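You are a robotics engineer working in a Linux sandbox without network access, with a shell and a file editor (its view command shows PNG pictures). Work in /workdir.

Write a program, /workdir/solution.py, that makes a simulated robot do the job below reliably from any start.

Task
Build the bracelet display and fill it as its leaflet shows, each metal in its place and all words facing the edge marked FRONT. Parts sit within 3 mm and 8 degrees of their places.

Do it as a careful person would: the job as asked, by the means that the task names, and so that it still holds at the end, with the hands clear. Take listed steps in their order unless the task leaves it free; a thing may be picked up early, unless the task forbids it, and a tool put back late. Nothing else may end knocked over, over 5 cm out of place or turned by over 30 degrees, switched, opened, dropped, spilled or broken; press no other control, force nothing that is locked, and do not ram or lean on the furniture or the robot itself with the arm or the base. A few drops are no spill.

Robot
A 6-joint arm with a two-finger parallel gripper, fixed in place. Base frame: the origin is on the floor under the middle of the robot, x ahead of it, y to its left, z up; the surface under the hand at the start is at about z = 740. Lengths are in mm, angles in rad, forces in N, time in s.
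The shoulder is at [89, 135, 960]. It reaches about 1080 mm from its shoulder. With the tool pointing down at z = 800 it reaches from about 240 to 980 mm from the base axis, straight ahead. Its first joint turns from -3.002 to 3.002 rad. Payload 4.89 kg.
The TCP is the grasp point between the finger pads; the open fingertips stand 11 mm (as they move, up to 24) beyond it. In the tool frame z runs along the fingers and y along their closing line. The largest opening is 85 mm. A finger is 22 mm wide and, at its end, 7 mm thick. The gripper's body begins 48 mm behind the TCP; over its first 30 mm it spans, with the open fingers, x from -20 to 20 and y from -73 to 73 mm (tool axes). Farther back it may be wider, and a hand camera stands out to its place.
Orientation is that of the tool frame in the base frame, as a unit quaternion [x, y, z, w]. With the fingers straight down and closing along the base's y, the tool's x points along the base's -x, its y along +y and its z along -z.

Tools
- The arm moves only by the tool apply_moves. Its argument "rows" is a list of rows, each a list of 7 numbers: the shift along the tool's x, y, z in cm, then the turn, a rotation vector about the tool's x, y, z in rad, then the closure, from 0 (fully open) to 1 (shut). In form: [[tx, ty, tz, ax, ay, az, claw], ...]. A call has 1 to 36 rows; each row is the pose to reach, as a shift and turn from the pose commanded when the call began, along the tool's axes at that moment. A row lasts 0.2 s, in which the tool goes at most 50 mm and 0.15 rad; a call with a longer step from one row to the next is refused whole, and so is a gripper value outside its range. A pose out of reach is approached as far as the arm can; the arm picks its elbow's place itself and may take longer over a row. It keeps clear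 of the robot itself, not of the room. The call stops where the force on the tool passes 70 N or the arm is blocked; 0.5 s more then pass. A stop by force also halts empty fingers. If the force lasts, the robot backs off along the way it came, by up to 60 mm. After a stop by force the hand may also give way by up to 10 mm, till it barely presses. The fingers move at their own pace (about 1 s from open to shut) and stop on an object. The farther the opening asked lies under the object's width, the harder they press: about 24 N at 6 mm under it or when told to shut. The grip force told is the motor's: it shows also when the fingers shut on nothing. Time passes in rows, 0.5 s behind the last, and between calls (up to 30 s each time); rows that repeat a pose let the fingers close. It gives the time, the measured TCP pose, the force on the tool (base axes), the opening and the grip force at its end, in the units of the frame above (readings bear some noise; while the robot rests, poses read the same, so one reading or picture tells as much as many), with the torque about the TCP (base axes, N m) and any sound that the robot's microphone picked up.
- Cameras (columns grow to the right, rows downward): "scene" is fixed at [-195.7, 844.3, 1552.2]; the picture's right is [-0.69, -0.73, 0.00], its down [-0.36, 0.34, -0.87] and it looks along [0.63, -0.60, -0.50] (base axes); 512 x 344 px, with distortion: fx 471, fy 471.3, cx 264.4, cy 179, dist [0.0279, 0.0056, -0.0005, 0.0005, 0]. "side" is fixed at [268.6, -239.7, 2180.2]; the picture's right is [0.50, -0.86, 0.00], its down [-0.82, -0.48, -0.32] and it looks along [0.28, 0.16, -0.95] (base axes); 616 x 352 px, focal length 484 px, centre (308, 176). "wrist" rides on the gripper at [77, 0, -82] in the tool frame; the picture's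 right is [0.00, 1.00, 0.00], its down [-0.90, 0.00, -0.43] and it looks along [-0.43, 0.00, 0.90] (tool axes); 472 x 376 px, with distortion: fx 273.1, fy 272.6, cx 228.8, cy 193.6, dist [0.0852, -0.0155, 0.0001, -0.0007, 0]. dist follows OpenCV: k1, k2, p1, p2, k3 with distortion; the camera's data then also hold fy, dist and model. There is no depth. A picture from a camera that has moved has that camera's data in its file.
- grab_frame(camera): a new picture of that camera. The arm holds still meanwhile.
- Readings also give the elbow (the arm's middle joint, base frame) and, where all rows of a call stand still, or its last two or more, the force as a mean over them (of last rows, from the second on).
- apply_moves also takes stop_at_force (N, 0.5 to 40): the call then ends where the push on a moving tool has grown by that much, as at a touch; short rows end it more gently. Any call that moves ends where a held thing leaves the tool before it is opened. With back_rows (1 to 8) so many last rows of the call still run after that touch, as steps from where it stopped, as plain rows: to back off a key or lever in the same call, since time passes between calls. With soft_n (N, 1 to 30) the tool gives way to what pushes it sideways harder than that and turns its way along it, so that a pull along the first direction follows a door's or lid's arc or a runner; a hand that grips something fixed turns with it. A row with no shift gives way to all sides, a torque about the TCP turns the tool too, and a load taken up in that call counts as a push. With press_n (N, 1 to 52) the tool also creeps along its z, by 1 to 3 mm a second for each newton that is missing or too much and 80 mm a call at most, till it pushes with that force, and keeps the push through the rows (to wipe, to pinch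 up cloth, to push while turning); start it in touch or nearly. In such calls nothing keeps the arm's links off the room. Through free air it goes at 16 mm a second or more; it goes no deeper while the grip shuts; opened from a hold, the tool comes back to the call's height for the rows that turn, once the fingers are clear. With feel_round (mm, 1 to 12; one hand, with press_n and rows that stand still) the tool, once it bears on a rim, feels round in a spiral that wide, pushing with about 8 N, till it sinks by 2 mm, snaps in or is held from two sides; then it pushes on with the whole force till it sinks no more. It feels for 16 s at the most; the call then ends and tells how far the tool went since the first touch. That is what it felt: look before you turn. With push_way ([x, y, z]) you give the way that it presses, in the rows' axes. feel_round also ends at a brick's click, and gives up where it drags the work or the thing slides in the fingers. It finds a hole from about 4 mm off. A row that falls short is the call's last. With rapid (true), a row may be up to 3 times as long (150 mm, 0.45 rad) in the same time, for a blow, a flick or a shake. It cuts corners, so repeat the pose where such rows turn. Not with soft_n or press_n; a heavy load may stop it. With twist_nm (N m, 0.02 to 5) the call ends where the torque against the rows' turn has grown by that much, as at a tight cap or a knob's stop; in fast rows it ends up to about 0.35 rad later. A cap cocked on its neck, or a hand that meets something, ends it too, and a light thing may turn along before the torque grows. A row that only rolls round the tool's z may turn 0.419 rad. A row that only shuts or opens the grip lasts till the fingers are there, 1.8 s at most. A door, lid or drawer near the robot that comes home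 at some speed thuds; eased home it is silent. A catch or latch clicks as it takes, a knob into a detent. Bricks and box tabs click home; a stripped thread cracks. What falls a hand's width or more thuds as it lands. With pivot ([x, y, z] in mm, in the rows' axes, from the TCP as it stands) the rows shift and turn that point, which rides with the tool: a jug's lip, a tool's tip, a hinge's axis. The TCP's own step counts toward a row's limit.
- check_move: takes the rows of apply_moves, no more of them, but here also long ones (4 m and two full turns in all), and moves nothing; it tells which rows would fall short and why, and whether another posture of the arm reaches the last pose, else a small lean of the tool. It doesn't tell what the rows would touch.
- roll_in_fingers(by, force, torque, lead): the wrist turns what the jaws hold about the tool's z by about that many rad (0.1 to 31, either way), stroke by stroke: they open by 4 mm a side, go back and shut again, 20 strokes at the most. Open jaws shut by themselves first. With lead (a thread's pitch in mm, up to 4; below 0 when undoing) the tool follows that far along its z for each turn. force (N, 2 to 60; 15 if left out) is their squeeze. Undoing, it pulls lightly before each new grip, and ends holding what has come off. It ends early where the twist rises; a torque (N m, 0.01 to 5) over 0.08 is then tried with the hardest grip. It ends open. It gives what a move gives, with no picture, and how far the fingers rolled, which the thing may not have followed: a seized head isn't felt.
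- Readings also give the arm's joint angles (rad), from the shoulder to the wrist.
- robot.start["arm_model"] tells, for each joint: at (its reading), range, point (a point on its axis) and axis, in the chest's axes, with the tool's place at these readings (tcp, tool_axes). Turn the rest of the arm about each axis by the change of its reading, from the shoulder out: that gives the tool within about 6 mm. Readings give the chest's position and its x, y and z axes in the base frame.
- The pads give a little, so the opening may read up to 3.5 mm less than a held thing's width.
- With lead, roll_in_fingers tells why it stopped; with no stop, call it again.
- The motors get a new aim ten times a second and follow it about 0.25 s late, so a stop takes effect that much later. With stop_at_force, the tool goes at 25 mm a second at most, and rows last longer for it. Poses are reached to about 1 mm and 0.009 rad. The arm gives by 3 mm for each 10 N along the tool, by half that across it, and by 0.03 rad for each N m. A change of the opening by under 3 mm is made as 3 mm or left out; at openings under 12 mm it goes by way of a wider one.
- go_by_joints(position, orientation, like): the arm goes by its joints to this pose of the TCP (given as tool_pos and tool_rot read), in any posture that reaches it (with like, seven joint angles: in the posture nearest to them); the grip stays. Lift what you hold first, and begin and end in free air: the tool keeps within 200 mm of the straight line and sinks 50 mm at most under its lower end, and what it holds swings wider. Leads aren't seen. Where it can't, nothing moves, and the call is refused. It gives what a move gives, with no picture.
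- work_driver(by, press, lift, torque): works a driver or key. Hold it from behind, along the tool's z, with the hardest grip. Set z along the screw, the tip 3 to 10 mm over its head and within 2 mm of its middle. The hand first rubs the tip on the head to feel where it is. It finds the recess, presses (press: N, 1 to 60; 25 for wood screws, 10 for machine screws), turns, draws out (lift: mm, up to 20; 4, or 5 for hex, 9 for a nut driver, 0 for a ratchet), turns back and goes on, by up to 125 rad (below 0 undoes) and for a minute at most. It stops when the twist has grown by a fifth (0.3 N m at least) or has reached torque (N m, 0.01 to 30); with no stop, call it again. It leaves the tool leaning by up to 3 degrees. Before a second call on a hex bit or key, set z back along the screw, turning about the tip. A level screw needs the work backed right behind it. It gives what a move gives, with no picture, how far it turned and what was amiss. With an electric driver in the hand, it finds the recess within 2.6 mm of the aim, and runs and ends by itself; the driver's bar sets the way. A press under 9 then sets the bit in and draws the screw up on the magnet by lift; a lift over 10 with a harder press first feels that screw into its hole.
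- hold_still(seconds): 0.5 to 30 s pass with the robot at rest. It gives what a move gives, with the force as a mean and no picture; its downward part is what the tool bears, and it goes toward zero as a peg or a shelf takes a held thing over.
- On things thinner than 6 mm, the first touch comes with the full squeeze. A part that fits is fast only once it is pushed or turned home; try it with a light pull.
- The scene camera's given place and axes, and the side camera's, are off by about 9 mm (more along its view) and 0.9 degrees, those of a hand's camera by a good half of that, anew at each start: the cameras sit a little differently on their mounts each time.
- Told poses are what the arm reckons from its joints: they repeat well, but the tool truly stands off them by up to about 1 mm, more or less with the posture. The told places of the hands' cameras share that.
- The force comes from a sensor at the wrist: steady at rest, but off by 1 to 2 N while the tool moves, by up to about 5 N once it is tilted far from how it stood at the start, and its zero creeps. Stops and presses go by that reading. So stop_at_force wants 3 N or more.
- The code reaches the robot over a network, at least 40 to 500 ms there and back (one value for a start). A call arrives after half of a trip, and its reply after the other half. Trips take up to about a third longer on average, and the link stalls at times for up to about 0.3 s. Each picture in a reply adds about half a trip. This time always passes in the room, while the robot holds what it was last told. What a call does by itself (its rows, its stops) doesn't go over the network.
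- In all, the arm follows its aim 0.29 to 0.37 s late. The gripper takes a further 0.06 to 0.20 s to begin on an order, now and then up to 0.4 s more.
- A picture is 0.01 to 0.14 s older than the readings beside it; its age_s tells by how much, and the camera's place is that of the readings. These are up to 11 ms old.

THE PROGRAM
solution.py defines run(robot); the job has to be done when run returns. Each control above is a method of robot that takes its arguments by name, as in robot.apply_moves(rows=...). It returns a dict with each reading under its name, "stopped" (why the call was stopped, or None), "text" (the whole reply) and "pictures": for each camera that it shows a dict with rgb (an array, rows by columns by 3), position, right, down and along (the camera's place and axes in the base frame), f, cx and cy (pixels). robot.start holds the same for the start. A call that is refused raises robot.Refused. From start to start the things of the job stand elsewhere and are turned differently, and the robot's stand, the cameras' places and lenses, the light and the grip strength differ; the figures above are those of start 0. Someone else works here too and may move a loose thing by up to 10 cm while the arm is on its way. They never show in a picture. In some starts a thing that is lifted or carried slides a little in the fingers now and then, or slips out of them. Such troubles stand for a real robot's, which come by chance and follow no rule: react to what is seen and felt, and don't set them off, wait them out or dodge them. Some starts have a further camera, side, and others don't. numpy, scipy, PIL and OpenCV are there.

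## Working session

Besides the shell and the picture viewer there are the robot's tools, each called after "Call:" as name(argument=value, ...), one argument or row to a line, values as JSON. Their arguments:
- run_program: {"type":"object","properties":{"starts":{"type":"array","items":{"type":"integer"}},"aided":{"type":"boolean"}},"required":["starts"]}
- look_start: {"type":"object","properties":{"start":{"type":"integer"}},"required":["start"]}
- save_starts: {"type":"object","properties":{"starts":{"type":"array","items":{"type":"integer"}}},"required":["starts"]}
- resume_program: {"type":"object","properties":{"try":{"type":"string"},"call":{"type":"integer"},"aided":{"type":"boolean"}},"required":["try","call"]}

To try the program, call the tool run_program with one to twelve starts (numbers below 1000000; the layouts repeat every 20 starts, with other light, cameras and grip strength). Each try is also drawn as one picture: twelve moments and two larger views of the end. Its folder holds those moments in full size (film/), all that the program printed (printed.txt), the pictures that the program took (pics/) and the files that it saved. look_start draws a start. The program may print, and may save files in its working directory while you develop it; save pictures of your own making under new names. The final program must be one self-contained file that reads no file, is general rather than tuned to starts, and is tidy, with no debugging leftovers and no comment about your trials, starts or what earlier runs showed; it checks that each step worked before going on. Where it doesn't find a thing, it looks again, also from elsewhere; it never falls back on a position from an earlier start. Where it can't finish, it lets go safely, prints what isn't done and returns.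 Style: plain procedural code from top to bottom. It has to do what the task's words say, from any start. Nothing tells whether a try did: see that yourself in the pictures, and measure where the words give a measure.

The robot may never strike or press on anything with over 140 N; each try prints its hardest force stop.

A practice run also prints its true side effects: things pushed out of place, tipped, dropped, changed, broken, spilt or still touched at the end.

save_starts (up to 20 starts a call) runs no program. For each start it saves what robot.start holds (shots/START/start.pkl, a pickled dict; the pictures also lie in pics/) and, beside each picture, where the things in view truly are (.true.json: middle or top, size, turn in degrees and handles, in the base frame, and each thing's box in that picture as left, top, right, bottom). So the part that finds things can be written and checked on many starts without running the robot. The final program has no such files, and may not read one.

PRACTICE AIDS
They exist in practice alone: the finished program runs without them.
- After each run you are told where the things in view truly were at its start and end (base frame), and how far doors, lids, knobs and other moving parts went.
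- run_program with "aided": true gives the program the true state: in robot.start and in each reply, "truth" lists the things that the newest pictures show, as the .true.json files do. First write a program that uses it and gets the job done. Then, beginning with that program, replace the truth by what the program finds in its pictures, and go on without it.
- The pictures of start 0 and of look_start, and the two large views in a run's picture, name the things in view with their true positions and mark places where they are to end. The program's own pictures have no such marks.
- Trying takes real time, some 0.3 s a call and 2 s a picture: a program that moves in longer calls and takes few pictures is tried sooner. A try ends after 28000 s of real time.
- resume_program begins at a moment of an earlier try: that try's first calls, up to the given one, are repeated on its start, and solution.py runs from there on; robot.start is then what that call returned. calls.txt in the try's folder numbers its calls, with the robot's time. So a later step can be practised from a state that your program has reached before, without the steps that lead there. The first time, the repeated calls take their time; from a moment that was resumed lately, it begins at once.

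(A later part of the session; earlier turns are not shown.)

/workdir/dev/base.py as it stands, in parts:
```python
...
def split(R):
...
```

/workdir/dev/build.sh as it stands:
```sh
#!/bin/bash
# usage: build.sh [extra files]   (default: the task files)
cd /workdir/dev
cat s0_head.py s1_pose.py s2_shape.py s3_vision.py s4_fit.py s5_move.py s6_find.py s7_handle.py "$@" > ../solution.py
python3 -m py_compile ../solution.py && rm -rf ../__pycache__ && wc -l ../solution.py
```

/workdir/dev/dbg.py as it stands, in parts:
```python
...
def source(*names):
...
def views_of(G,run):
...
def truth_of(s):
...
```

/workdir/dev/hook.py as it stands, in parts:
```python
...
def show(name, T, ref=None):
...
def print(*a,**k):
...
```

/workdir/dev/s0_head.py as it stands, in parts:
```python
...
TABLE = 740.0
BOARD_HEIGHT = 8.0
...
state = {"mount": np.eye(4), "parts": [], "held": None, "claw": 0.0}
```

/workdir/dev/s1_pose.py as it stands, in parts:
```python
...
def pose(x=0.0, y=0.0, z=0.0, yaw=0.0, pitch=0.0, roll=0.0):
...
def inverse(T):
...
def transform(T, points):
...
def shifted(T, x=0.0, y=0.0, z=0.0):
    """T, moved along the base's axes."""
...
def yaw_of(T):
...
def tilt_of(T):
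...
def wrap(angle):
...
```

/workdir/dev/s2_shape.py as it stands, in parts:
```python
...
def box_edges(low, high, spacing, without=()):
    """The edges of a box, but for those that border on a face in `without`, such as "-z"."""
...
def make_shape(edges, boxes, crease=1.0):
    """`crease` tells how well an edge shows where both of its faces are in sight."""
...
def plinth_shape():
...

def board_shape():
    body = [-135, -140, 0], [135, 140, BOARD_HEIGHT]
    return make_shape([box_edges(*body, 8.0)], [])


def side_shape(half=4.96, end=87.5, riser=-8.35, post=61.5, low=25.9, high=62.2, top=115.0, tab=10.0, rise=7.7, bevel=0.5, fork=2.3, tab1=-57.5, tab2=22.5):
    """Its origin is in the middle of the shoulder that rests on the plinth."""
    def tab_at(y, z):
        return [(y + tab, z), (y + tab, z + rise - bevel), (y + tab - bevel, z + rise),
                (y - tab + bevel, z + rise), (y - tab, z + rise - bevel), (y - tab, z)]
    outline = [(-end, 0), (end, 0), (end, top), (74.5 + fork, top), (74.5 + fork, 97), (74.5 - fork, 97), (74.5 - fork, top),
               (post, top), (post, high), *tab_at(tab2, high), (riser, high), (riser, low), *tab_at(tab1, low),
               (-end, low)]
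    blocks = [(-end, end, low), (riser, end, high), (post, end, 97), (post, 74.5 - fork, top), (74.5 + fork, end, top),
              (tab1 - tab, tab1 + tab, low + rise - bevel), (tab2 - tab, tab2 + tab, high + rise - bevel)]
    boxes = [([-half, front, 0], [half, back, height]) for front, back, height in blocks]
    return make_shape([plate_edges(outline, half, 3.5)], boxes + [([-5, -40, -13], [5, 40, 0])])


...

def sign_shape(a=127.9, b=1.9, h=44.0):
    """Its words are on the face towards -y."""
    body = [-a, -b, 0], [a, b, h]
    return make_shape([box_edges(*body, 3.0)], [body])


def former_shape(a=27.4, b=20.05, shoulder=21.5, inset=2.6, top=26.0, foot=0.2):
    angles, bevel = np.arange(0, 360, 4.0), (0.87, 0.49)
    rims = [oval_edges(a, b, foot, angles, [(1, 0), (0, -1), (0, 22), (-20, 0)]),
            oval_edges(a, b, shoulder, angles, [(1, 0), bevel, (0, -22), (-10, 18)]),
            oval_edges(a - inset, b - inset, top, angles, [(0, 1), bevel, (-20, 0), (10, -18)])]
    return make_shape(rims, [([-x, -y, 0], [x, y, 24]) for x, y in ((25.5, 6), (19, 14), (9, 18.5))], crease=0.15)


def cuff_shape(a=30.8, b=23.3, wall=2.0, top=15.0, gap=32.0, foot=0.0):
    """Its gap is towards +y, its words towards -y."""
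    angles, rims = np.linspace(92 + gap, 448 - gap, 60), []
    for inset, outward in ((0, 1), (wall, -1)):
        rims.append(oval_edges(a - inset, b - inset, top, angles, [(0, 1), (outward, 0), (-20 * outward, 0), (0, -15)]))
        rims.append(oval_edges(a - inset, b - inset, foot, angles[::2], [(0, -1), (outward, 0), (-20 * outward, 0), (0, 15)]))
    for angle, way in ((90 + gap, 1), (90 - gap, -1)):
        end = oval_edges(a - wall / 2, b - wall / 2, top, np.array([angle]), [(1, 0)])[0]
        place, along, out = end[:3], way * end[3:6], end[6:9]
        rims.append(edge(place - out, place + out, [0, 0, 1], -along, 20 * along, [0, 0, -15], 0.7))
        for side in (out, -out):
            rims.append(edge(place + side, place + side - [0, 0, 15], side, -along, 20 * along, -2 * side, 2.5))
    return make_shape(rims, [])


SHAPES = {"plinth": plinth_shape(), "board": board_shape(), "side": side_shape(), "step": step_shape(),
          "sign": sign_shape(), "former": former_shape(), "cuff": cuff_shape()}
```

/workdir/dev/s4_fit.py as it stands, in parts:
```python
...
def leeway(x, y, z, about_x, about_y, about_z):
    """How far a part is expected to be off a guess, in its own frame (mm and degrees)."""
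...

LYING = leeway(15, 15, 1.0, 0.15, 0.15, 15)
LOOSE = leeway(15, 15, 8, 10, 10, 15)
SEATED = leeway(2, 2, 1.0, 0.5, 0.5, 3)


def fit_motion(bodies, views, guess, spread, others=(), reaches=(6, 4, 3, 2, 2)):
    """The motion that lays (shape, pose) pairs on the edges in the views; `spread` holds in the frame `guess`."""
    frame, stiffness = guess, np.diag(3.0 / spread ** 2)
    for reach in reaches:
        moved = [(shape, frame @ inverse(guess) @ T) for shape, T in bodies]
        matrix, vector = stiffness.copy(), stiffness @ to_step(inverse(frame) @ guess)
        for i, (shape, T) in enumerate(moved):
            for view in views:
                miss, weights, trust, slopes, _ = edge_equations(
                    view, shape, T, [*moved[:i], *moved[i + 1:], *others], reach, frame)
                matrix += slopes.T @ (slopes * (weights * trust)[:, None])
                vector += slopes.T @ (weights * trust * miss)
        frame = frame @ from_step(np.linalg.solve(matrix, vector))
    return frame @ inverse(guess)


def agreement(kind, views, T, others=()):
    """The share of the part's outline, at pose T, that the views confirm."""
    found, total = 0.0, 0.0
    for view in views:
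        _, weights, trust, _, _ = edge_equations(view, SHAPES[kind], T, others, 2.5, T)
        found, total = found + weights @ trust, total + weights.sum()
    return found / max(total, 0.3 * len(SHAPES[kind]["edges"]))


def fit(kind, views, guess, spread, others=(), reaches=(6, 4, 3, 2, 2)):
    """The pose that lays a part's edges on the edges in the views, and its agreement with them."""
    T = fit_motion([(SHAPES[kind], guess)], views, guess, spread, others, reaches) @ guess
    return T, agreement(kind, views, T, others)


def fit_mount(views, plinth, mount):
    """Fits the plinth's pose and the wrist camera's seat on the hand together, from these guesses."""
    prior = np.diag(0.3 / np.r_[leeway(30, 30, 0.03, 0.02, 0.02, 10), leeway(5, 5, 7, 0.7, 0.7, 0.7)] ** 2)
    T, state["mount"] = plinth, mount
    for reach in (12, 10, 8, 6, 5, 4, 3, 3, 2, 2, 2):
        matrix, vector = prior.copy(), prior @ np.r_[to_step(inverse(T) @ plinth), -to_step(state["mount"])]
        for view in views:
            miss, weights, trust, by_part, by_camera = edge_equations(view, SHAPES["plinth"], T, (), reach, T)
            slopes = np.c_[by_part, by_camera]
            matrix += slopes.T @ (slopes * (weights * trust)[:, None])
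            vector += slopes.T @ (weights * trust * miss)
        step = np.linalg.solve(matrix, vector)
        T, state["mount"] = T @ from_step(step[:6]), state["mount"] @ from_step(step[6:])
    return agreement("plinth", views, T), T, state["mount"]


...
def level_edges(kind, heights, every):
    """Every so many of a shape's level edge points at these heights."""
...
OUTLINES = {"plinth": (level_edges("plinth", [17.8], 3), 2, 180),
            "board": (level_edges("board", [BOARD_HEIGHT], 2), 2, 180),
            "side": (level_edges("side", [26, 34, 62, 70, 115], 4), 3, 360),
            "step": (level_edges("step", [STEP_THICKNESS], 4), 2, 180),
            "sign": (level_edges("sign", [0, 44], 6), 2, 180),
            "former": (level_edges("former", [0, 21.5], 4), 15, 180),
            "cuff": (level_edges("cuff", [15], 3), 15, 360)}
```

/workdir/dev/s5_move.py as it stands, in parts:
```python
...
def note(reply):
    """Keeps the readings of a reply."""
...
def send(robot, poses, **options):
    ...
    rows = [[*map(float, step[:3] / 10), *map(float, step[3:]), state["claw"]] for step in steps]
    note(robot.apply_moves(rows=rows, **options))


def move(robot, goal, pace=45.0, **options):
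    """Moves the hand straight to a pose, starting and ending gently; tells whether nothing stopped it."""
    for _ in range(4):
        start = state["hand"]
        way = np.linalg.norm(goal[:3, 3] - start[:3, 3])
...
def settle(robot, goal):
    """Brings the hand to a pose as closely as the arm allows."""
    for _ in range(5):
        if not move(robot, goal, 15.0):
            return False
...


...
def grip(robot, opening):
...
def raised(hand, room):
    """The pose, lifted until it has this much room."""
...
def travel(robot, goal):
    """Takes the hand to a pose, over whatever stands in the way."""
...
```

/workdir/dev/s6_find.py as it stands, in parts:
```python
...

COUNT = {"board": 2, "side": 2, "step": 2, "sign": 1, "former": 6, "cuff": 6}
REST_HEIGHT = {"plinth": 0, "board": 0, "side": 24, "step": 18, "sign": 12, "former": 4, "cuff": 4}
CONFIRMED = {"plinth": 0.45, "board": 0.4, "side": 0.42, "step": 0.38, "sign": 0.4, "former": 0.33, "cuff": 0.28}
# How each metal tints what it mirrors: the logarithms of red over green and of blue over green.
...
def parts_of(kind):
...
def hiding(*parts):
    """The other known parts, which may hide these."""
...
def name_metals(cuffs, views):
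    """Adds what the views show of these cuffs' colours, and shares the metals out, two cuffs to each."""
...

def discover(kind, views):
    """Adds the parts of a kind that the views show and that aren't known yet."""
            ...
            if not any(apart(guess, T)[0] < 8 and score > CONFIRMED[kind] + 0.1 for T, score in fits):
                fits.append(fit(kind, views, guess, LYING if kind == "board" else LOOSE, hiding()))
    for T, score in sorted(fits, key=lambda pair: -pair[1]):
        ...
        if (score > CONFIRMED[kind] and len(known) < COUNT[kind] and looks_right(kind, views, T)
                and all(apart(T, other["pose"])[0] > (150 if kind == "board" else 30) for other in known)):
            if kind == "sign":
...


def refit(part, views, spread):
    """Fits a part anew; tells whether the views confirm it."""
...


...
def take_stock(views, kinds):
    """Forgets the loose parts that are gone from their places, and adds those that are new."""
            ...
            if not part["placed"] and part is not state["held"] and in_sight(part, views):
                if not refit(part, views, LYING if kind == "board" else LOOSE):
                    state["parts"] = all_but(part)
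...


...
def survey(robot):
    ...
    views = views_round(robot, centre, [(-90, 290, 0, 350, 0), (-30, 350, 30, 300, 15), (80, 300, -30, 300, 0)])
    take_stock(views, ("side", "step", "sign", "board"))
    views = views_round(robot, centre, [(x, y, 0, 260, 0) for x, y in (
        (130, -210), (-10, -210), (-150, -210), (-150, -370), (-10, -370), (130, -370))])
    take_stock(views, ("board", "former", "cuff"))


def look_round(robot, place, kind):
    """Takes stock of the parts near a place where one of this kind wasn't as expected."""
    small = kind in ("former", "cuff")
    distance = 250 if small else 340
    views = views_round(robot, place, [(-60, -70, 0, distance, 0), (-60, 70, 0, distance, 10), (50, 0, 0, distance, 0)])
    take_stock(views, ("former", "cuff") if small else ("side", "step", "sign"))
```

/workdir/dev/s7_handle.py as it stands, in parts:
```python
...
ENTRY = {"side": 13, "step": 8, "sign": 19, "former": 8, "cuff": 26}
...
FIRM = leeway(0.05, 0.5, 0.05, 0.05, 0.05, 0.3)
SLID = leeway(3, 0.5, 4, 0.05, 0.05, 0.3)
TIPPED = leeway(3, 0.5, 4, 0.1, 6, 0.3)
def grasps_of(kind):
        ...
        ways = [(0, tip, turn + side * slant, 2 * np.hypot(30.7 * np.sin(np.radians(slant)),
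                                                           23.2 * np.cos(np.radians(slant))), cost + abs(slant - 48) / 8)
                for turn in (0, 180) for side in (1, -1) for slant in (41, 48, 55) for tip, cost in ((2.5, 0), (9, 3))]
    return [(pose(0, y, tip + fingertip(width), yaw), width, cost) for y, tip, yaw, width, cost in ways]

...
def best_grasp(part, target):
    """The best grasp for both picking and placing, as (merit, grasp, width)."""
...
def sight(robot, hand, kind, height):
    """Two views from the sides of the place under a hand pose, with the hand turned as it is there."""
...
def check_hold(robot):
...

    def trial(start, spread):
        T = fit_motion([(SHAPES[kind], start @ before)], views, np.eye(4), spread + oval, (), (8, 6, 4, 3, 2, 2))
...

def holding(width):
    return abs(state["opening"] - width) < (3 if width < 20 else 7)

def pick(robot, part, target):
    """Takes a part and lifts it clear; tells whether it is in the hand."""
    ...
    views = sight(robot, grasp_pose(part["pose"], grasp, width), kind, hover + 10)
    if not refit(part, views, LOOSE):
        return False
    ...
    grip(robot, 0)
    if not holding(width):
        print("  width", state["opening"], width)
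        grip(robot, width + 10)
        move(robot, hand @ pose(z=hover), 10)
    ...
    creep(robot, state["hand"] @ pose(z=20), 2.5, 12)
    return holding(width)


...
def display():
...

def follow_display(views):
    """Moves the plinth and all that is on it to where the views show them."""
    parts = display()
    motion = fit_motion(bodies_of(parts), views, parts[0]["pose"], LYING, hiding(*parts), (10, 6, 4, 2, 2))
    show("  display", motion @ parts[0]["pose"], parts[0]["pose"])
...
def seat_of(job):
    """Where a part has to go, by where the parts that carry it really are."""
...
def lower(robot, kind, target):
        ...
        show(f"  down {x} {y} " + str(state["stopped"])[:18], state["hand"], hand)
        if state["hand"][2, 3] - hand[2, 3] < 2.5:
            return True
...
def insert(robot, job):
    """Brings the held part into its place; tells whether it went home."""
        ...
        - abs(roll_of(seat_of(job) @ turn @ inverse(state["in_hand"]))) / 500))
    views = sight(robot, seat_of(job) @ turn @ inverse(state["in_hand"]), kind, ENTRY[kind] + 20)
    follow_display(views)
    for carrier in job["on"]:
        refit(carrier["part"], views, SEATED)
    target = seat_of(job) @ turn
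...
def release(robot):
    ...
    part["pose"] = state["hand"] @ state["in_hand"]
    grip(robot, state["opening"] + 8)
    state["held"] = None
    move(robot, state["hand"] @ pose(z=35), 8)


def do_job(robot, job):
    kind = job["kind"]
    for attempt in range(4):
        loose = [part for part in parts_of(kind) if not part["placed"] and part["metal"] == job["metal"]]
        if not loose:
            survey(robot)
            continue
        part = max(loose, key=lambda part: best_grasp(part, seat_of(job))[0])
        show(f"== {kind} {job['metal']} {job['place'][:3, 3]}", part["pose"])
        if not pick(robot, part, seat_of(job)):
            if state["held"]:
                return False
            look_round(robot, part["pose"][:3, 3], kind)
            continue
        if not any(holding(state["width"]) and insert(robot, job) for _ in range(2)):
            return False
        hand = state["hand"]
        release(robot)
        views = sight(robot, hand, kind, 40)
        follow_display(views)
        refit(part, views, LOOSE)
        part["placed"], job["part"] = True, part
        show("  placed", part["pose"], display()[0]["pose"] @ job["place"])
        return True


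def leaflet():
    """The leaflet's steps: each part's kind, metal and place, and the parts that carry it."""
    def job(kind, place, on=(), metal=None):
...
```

View /workdir/pics/a.png

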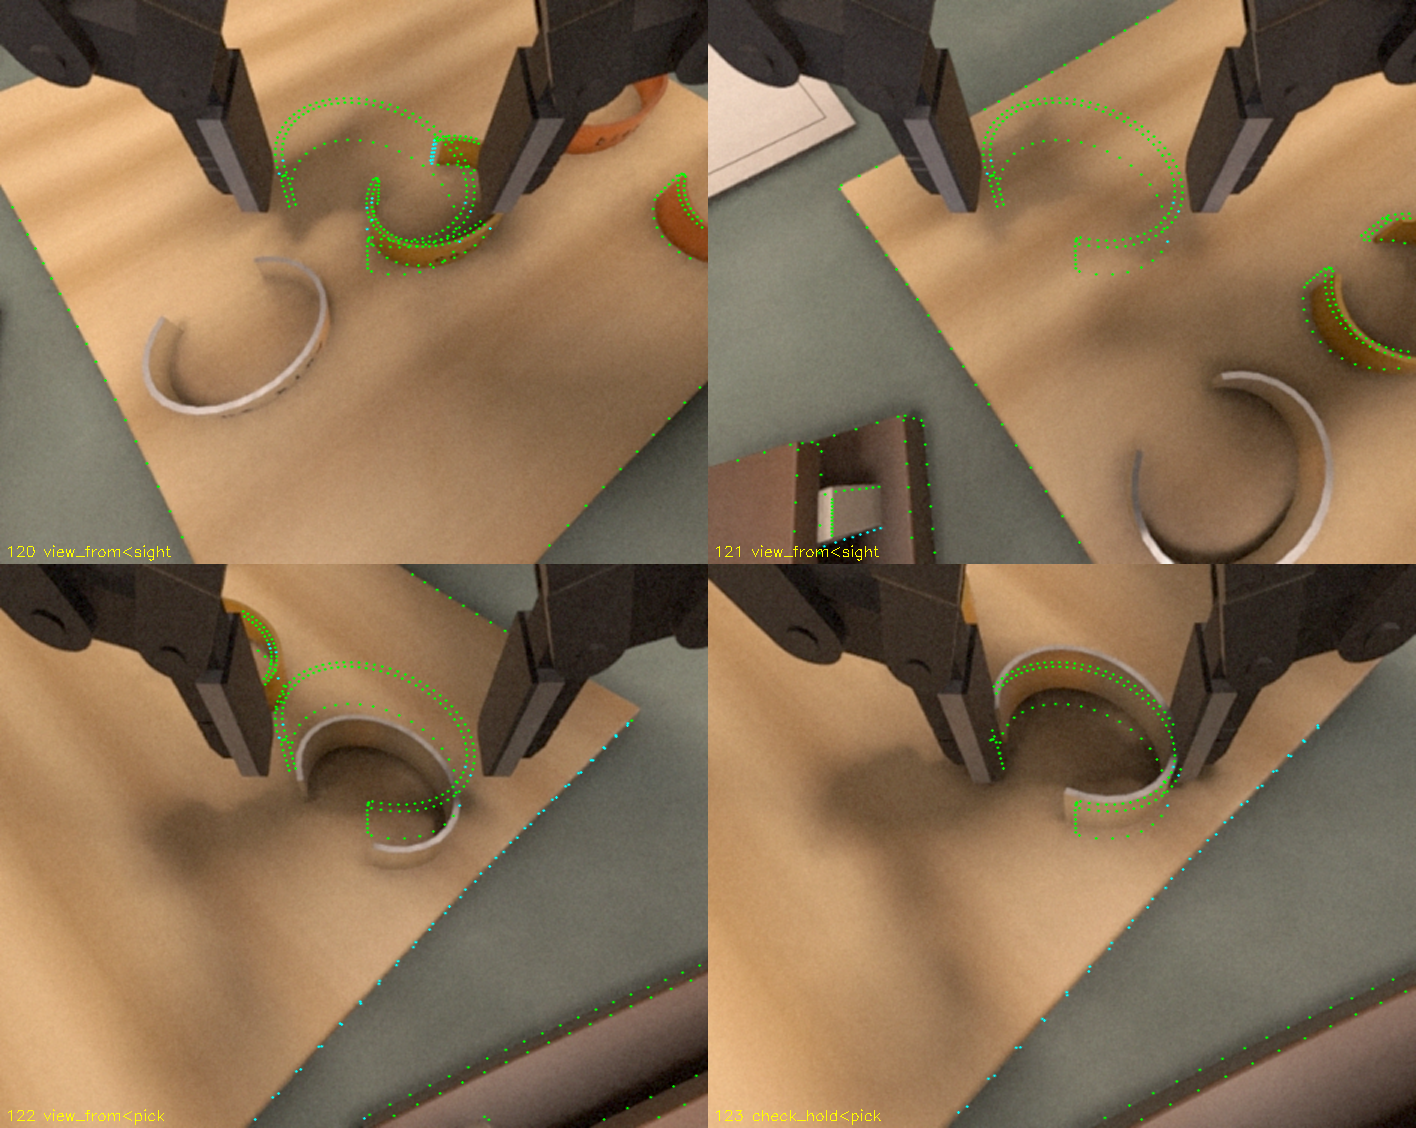

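```bash
cd /workdir/dev; cat > ed.py <<'E'
def sub(f,a,b,n=1):
    f='/workdir/dev/'+f; s=open(f).read(); assert a in s,(f,a); open(f,'w').write(s.replace(a,b,n))
def cut(f,a,b,new):
    f='/workdir/dev/'+f; s=open(f).read(); i=s.index(a); j=s.index(b,i) if b else len(s); open(f,'w').write(s[:i]+new+s[j:])
E
python3 - <<'E'
from ed import *
sub('s2_shape.py','a=30.8, b=23.3, wall=2.0, top=15.0, gap=32.0','a=30.7, b=23.2, wall=1.87, top=15.0, gap=33.0')
sub('s2_shape.py','a=127.9, b=1.9, h=44.0','a=127.9, b=1.92, h=44.2')
sub('s2_shape.py','a=27.4, b=20.05, shoulder=21.5, inset=2.6, top=26.0, foot=0.2','a=27.4, b=20.1, shoulder=21.3, inset=2.65, top=26.0, foot=0.3')
sub('s4_fit.py','[0, 21.5]','[0.3, 21.3]')
sub('s4_fit.py','LYING = leeway(15, 15, 1.0, 0.15, 0.15, 15)','LYING = leeway(15, 15, 0.3, 0.05, 0.05, 15)')
sub('s4_fit.py','SEATED = leeway(2, 2, 1.0, 0.5, 0.5, 3)','SEATED = leeway(2, 2, 0.3, 0.1, 0.1, 3)')
cut('s4_fit.py','def fit(kind','def fit_mount','''def fit(kind, views, tiers, others=(), frame=None):
    """A part's pose and its agreement with the views.

    Each tier holds guesses and their leeway; a later tier has to agree clearly better to be believed.
    """
    best = None, -1.0
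    for guesses, spread in tiers:
        poses = [fit_motion([(SHAPES[kind], T)], views, T if frame is None else frame, spread, others) @ T for T in guesses]
        found = max(((T, agreement(kind, views, T, others)) for T in poses), key=lambda pair: pair[1])
        if found[1] > best[1] + 0.05:
            best = found
    return best


''')
sub('s4_fit.py','others=(), reaches=(6, 4, 3, 2, 2)):\n    """The motion','others=()):\n    """The motion')
sub('s4_fit.py','    for reach in reaches:\n        moved','    for reach in (9, 6, 4, 3, 2, 2):\n        moved')
sub('s6_find.py','def discover(kind, views):','''def fit_at_rest(kind, views, guess, others):
    """Fits a loose part, lying level on what it usually rests on, or else anyhow."""
    heights = (0, BOARD_HEIGHT) if kind in ("former", "cuff") else (REST_HEIGHT[kind],)
    level = [pose(*guess[:2, 3], TABLE + height, yaw_of(guess)) for height in heights]
    return fit(kind, views, [(level, LYING), ([guess], LOOSE)], others)


def discover(kind, views):''')
sub('s6_find.py','fits.append(fit(kind, views, guess, LYING if kind == "board" else LOOSE, hiding()))','fits.append(fit_at_rest(kind, views, guess, hiding()))')
cut('s6_find.py','def refit(','    show(','''def refit(part, views):
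    """Fits a part anew; tells whether the views confirm it."""
    if part["placed"]:
        T, score = fit(part["kind"], views, [([part["pose"]], SEATED), ([part["pose"]], LOOSE)], hiding(part))
    else:
        T, score = fit_at_rest(part["kind"], views, part["pose"], hiding(part))
''')
sub('s6_find.py','refit(part, views, LYING if kind == "board" else LOOSE)','refit(part, views)')
sub('s6_find.py','''COUNT = {"board": 2, "side"''','''COUNT = {"side"''')
sub('s6_find.py','"board": 0, ','')
sub('s6_find.py','"board": 0.4, ','')
sub('s6_find.py','(150 if kind == "board" else 30)','30')
sub('s6_find.py','"sign", "board"))','"sign"))')
sub('s6_find.py','("board", "former", "cuff")','("former", "cuff")')
cut('s2_shape.py','def board_shape','def side_shape','')
sub('s2_shape.py','"board": board_shape(), ','')
sub('s4_fit.py','            "board": (level_edges("board", [BOARD_HEIGHT], 2), 2, 180),\n','')
f='s7_handle.py'
cut(f,'    def trial(','def holding','''    shifts = [pose(x, 0, z) @ before for x, z in ((0, 0), (0, -4), (0, -9), (0, 4), (4, 0), (-4, 0))]
    tips = [pose(z=z, pitch=pitch) @ before for z in (0, -5) for pitch in (-14, -6, 0, 6, 14)]
    tiers = [([before], FIRM + oval), (shifts, SLID + oval), (tips, TIPPED + oval)]
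    state["in_hand"], score = fit(kind, views, tiers, (), np.eye(4))
    show(f"  hold {score:.2f} {state['opening']}", state["in_hand"] @ inverse(before))
    return score


''')
sub(f,'refit(part, views, LOOSE)','refit(part, views)',9)
sub(f,'refit(carrier["part"], views, SEATED)','refit(carrier["part"], views)')
sub(f,', hiding(*parts), (10, 6, 4, 2, 2))',', hiding(*parts))')
cut(f,'def holding','def pick','')
sub(f,'''    if not holding(width):
        print("  width"''','''    if abs(state["opening"] - width) > 1.3:
        print("  width"''')
sub(f,'''    return holding(width)
''','''    return bool(state["held"])
''')
sub(f,'''    if not holding(width):
        return False
    check_hold''','''    if not state["held"]:
        return False
    check_hold''')
sub(f,'''    follow_display(views)
    for carrier''','''    if not state["held"]:
        return False
    follow_display(views)
    for carrier''')
sub(f,'''        if state["hand"][2, 3] - hand[2, 3] < 2.5:''','''        if not state["held"]:
            return False
        if state["hand"][2, 3] - hand[2, 3] < 2.5:''')
sub(f,'''    grip(robot, state["opening"] + 8)
    state["held"] = None
''','''    state["held"] = None
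    grip(robot, state["opening"] + 8)
''')
cut(f,'def do_job','def leaflet','''def do_job(robot, job):
    kind = job["kind"]
    for attempt in range(6):
        loose = [part for part in parts_of(kind) if not part["placed"] and part["metal"] == job["metal"]]
        if not loose:
            survey(robot)
            continue
        part = max(loose, key=lambda part: best_grasp(part, seat_of(job))[0])
        show(f"== {kind} {job['metal']} {job['place'][:3, 3]}", part["pose"])
        if pick(robot, part, seat_of(job)) and any(state["held"] and insert(robot, job) for _ in range(2)):
            hand = state["hand"]
            release(robot)
            views = sight(robot, hand, kind, 40)
            follow_display(views)
            part["placed"], job["part"] = True, part
            refit(part, views)
            show("  placed", part["pose"], display()[0]["pose"] @ job["place"])
            return True
        if state["held"]:
            return False
        grip(robot, 85)
        look_round(robot, part["pose"][:3, 3], kind)


''')
sub('s5_move.py','''    note(robot.apply_moves(rows=rows, **options))
''','''    note(robot.apply_moves(rows=rows, **options))
    part = state["held"]
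    if part and (state["opening"] < 0.6 * state["width"] or "left the tool" in str(state["stopped"])):
        print("LOST", part["kind"], np.round(state["hand"][:3, 3] - part["pose"][:3, 3]), state["opening"], state["stopped"])
        part["pose"], state["held"] = state["hand"] @ state["in_hand"], None
        state["parts"] = [other for other in state["parts"] if other is not part]
''')
sub('s5_move.py','for _ in range(5):\n        if not move','for _ in range(3):\n        if not move')
sub(f,'''    views = sight(robot, seat_of(job) @ turn @ inverse(state["in_hand"]), kind, ENTRY[kind] + 20)
''','''    hand = seat_of(job) @ turn @ inverse(state["in_hand"])
    travel(robot, raised(shifted(hand, z=ENTRY[kind] + 20), 12))
    views = state["held"] and sight(robot, hand, kind, ENTRY[kind] + 20)
''')
sub(f,'''    if not refit(part, views):
        return False
    _, grasp''','''    if not refit(part, views):
        return False
    if kind == "cuff":
        metal = part["metal"]
        name_metals([part], views)
        if part["metal"] != metal:
            return False
    _, grasp''')
E
cat > t_stock.py <<'E'
# replays the survey of runs: t_stock.py runs...
from dbg import *
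G=source('s0_head','s1_pose','s2_shape','s3_vision','s4_fit','s5_move','s6_find','s7_handle'); globals().update({k:v for k,v in G.items() if not k.startswith('__')})
out=[]
G['show']=lambda n,T,r=None: out.append((n,T))
for run in sum((sorted(glob.glob('/workdir/runs/'+r)) for r in sys.argv[1:]),[]):
    L=views_of(G,run); s=int(run.split('start')[1])%20; st=L[7]['state']; state.update(st); out.clear()
    take_stock(L[10:16],('former','cuff')); tr=truth_of(s); o=[]
    for (n,T),p in zip([x for x in out if x[0].startswith('found')],state['parts'][1:]):
        c=transform(T,[0,0,13] if p['kind']=='former' else [0,-2,7.5]); t=min(tr,key=lambda t:np.linalg.norm(c-t['centre'])); d=c-t['centre']
        if p['kind']=='cuff': o.append(f"{p['metal'][:2]}/{t['name'][:2]} {n[-4:]} {d.round(1) if np.linalg.norm(d)<20 else ''} y{wrap(yaw_of(T)-t['yaw']):.0f} t{tilt_of(T):.0f}/{t['tilt']} {np.median(p['tints'],0)} {len(p['tints'])}")
    print(run[-12:],len(parts_of('former'))); print('   '+'\n   '.join(o))
E
python3 t_stock.py '011*'
```

```text
s/011_start0 6
   co/al 0.60  y103 t0/0 [ 0.88 -0.44] 43
   al/al 0.50 [-0.2 -0.   0.5] y-0 t0/0 [ 0.06 -0.11] 112
   br/br 0.50 [0.1 0.  0.5] y-0 t0/0 [ 0.55 -1.41] 99
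   co/co 0.49 [-0.2 -0.1  0.5] y0 t0/0 [ 1.09 -0.86] 116
   al/al 0.48 [-0.1 -0.   0.5] y-0 t0/0 [ 0.06 -0.08] 103
   br/br 0.45 [-0.1 -0.8  0.5] y4 t0/0 [ 0.52 -1.49] 107
s/011_start1 6
   co/co 0.72 [-0.3  0.5  0.5] y0 t0/0 [ 1.02 -0.59] 24
   co/br 0.69  y18 t0/0 [ 1.04 -0.57] 36
   al/al 0.63 [-0.3  1.  -0.9] y2 t3/0 [-0.09  0.03] 22
   al/al 0.51 [0.4 0.8 0.4] y0 t0/0 [-0.01  0.  ] 119
   br/br 0.50 [0.5 0.1 0.4] y0 t0/0 [ 0.5  -1.36] 93
   br/br 0.49 [ 0.6 -0.4  0.5] y0 t0/0 [ 0.48 -1.35] 118
s/011_start2 6
   co/al 0.78  y-127 t0/0 [ 0.88 -0.45] 39
   al/al 0.62 [-1.3 -0.5  0.6] y-0 t0/0 [ 0.02 -0.02] 99
   br/br 0.52 [-1.4 -0.5  0.5] y2 t0/0 [ 0.52 -1.44] 139
   al/al 0.49 [-3.2  0.4  0.6] y-7 t0/0 [-0.03  0.01] 38
   br/br 0.39 [-0.8 -2.2 -1.7] y2 t1/0 [ 0.49 -1.54] 92
   co/co 0.35 [0.2 0.1 0.5] y-2 t0/0 [ 1.08 -0.78] 117
s/011_start3 6
   al/al 0.54 [0.4 0.1 0.6] y-1 t0/0 [-0.02  0.01] 125
   br/br 0.52 [-0.2 -0.6  1.2] y2 t1/0 [ 0.43 -1.1 ] 52
   co/co 0.52 [ 0.7 -0.1  0.5] y-0 t0/0 [ 1.07 -0.75] 138
   al/al 0.49 [ 0.9 -0.3  0.5] y-0 t0/0 [-0.    0.03] 130
   co/co 0.48  y-1 t0/0 [ 1.09 -0.79] 109
   br/br 0.41 [ 0.9 -0.   0.6] y1 t0/0 [ 0.53 -1.46] 188
```

```bash
cd /workdir/dev; python3 - <<'E'
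from ed import *
sub('s2_shape.py','def side_shape','''def board_shape():
    return make_shape([box_edges([-135, -140, 0], [135, 140, BOARD_HEIGHT - 0.7], 8.0)], [])


def side_shape''')
sub('s2_shape.py','"plinth": plinth_shape(), ','"plinth": plinth_shape(), "board": board_shape(), ')
sub('s4_fit.py','            "side": (level','            "board": (level_edges("board", [BOARD_HEIGHT - 0.7], 2), 2, 180),\n            "side": (level')
sub('s6_find.py','COUNT = {"side"','COUNT = {"board": 2, "side"')
sub('s6_find.py','"plinth": 0, ','"plinth": 0, "board": 0, ')
sub('s6_find.py','"plinth": 0.45, ','"plinth": 0.45, "board": 0.48, ')
sub('s6_find.py','[0] > 30 for other','[0] > (150 if kind == "board" else 30) for other')
sub('s6_find.py','take_stock(views, ("side", "step", "sign"))','take_stock(views, ("side", "step", "sign", "board"))')
sub('s6_find.py','take_stock(views, ("former", "cuff"))','take_stock(views, ("board", "former", "cuff"))')
sub('s7_handle.py','for slant in (41, 48, 55)','for slant in (48, 54, 60)')
sub('s7_handle.py','abs(slant - 48) / 8','(60 - slant) / 8')
E
./build.sh hook.py
```

```text
1172 ../solution.py
```

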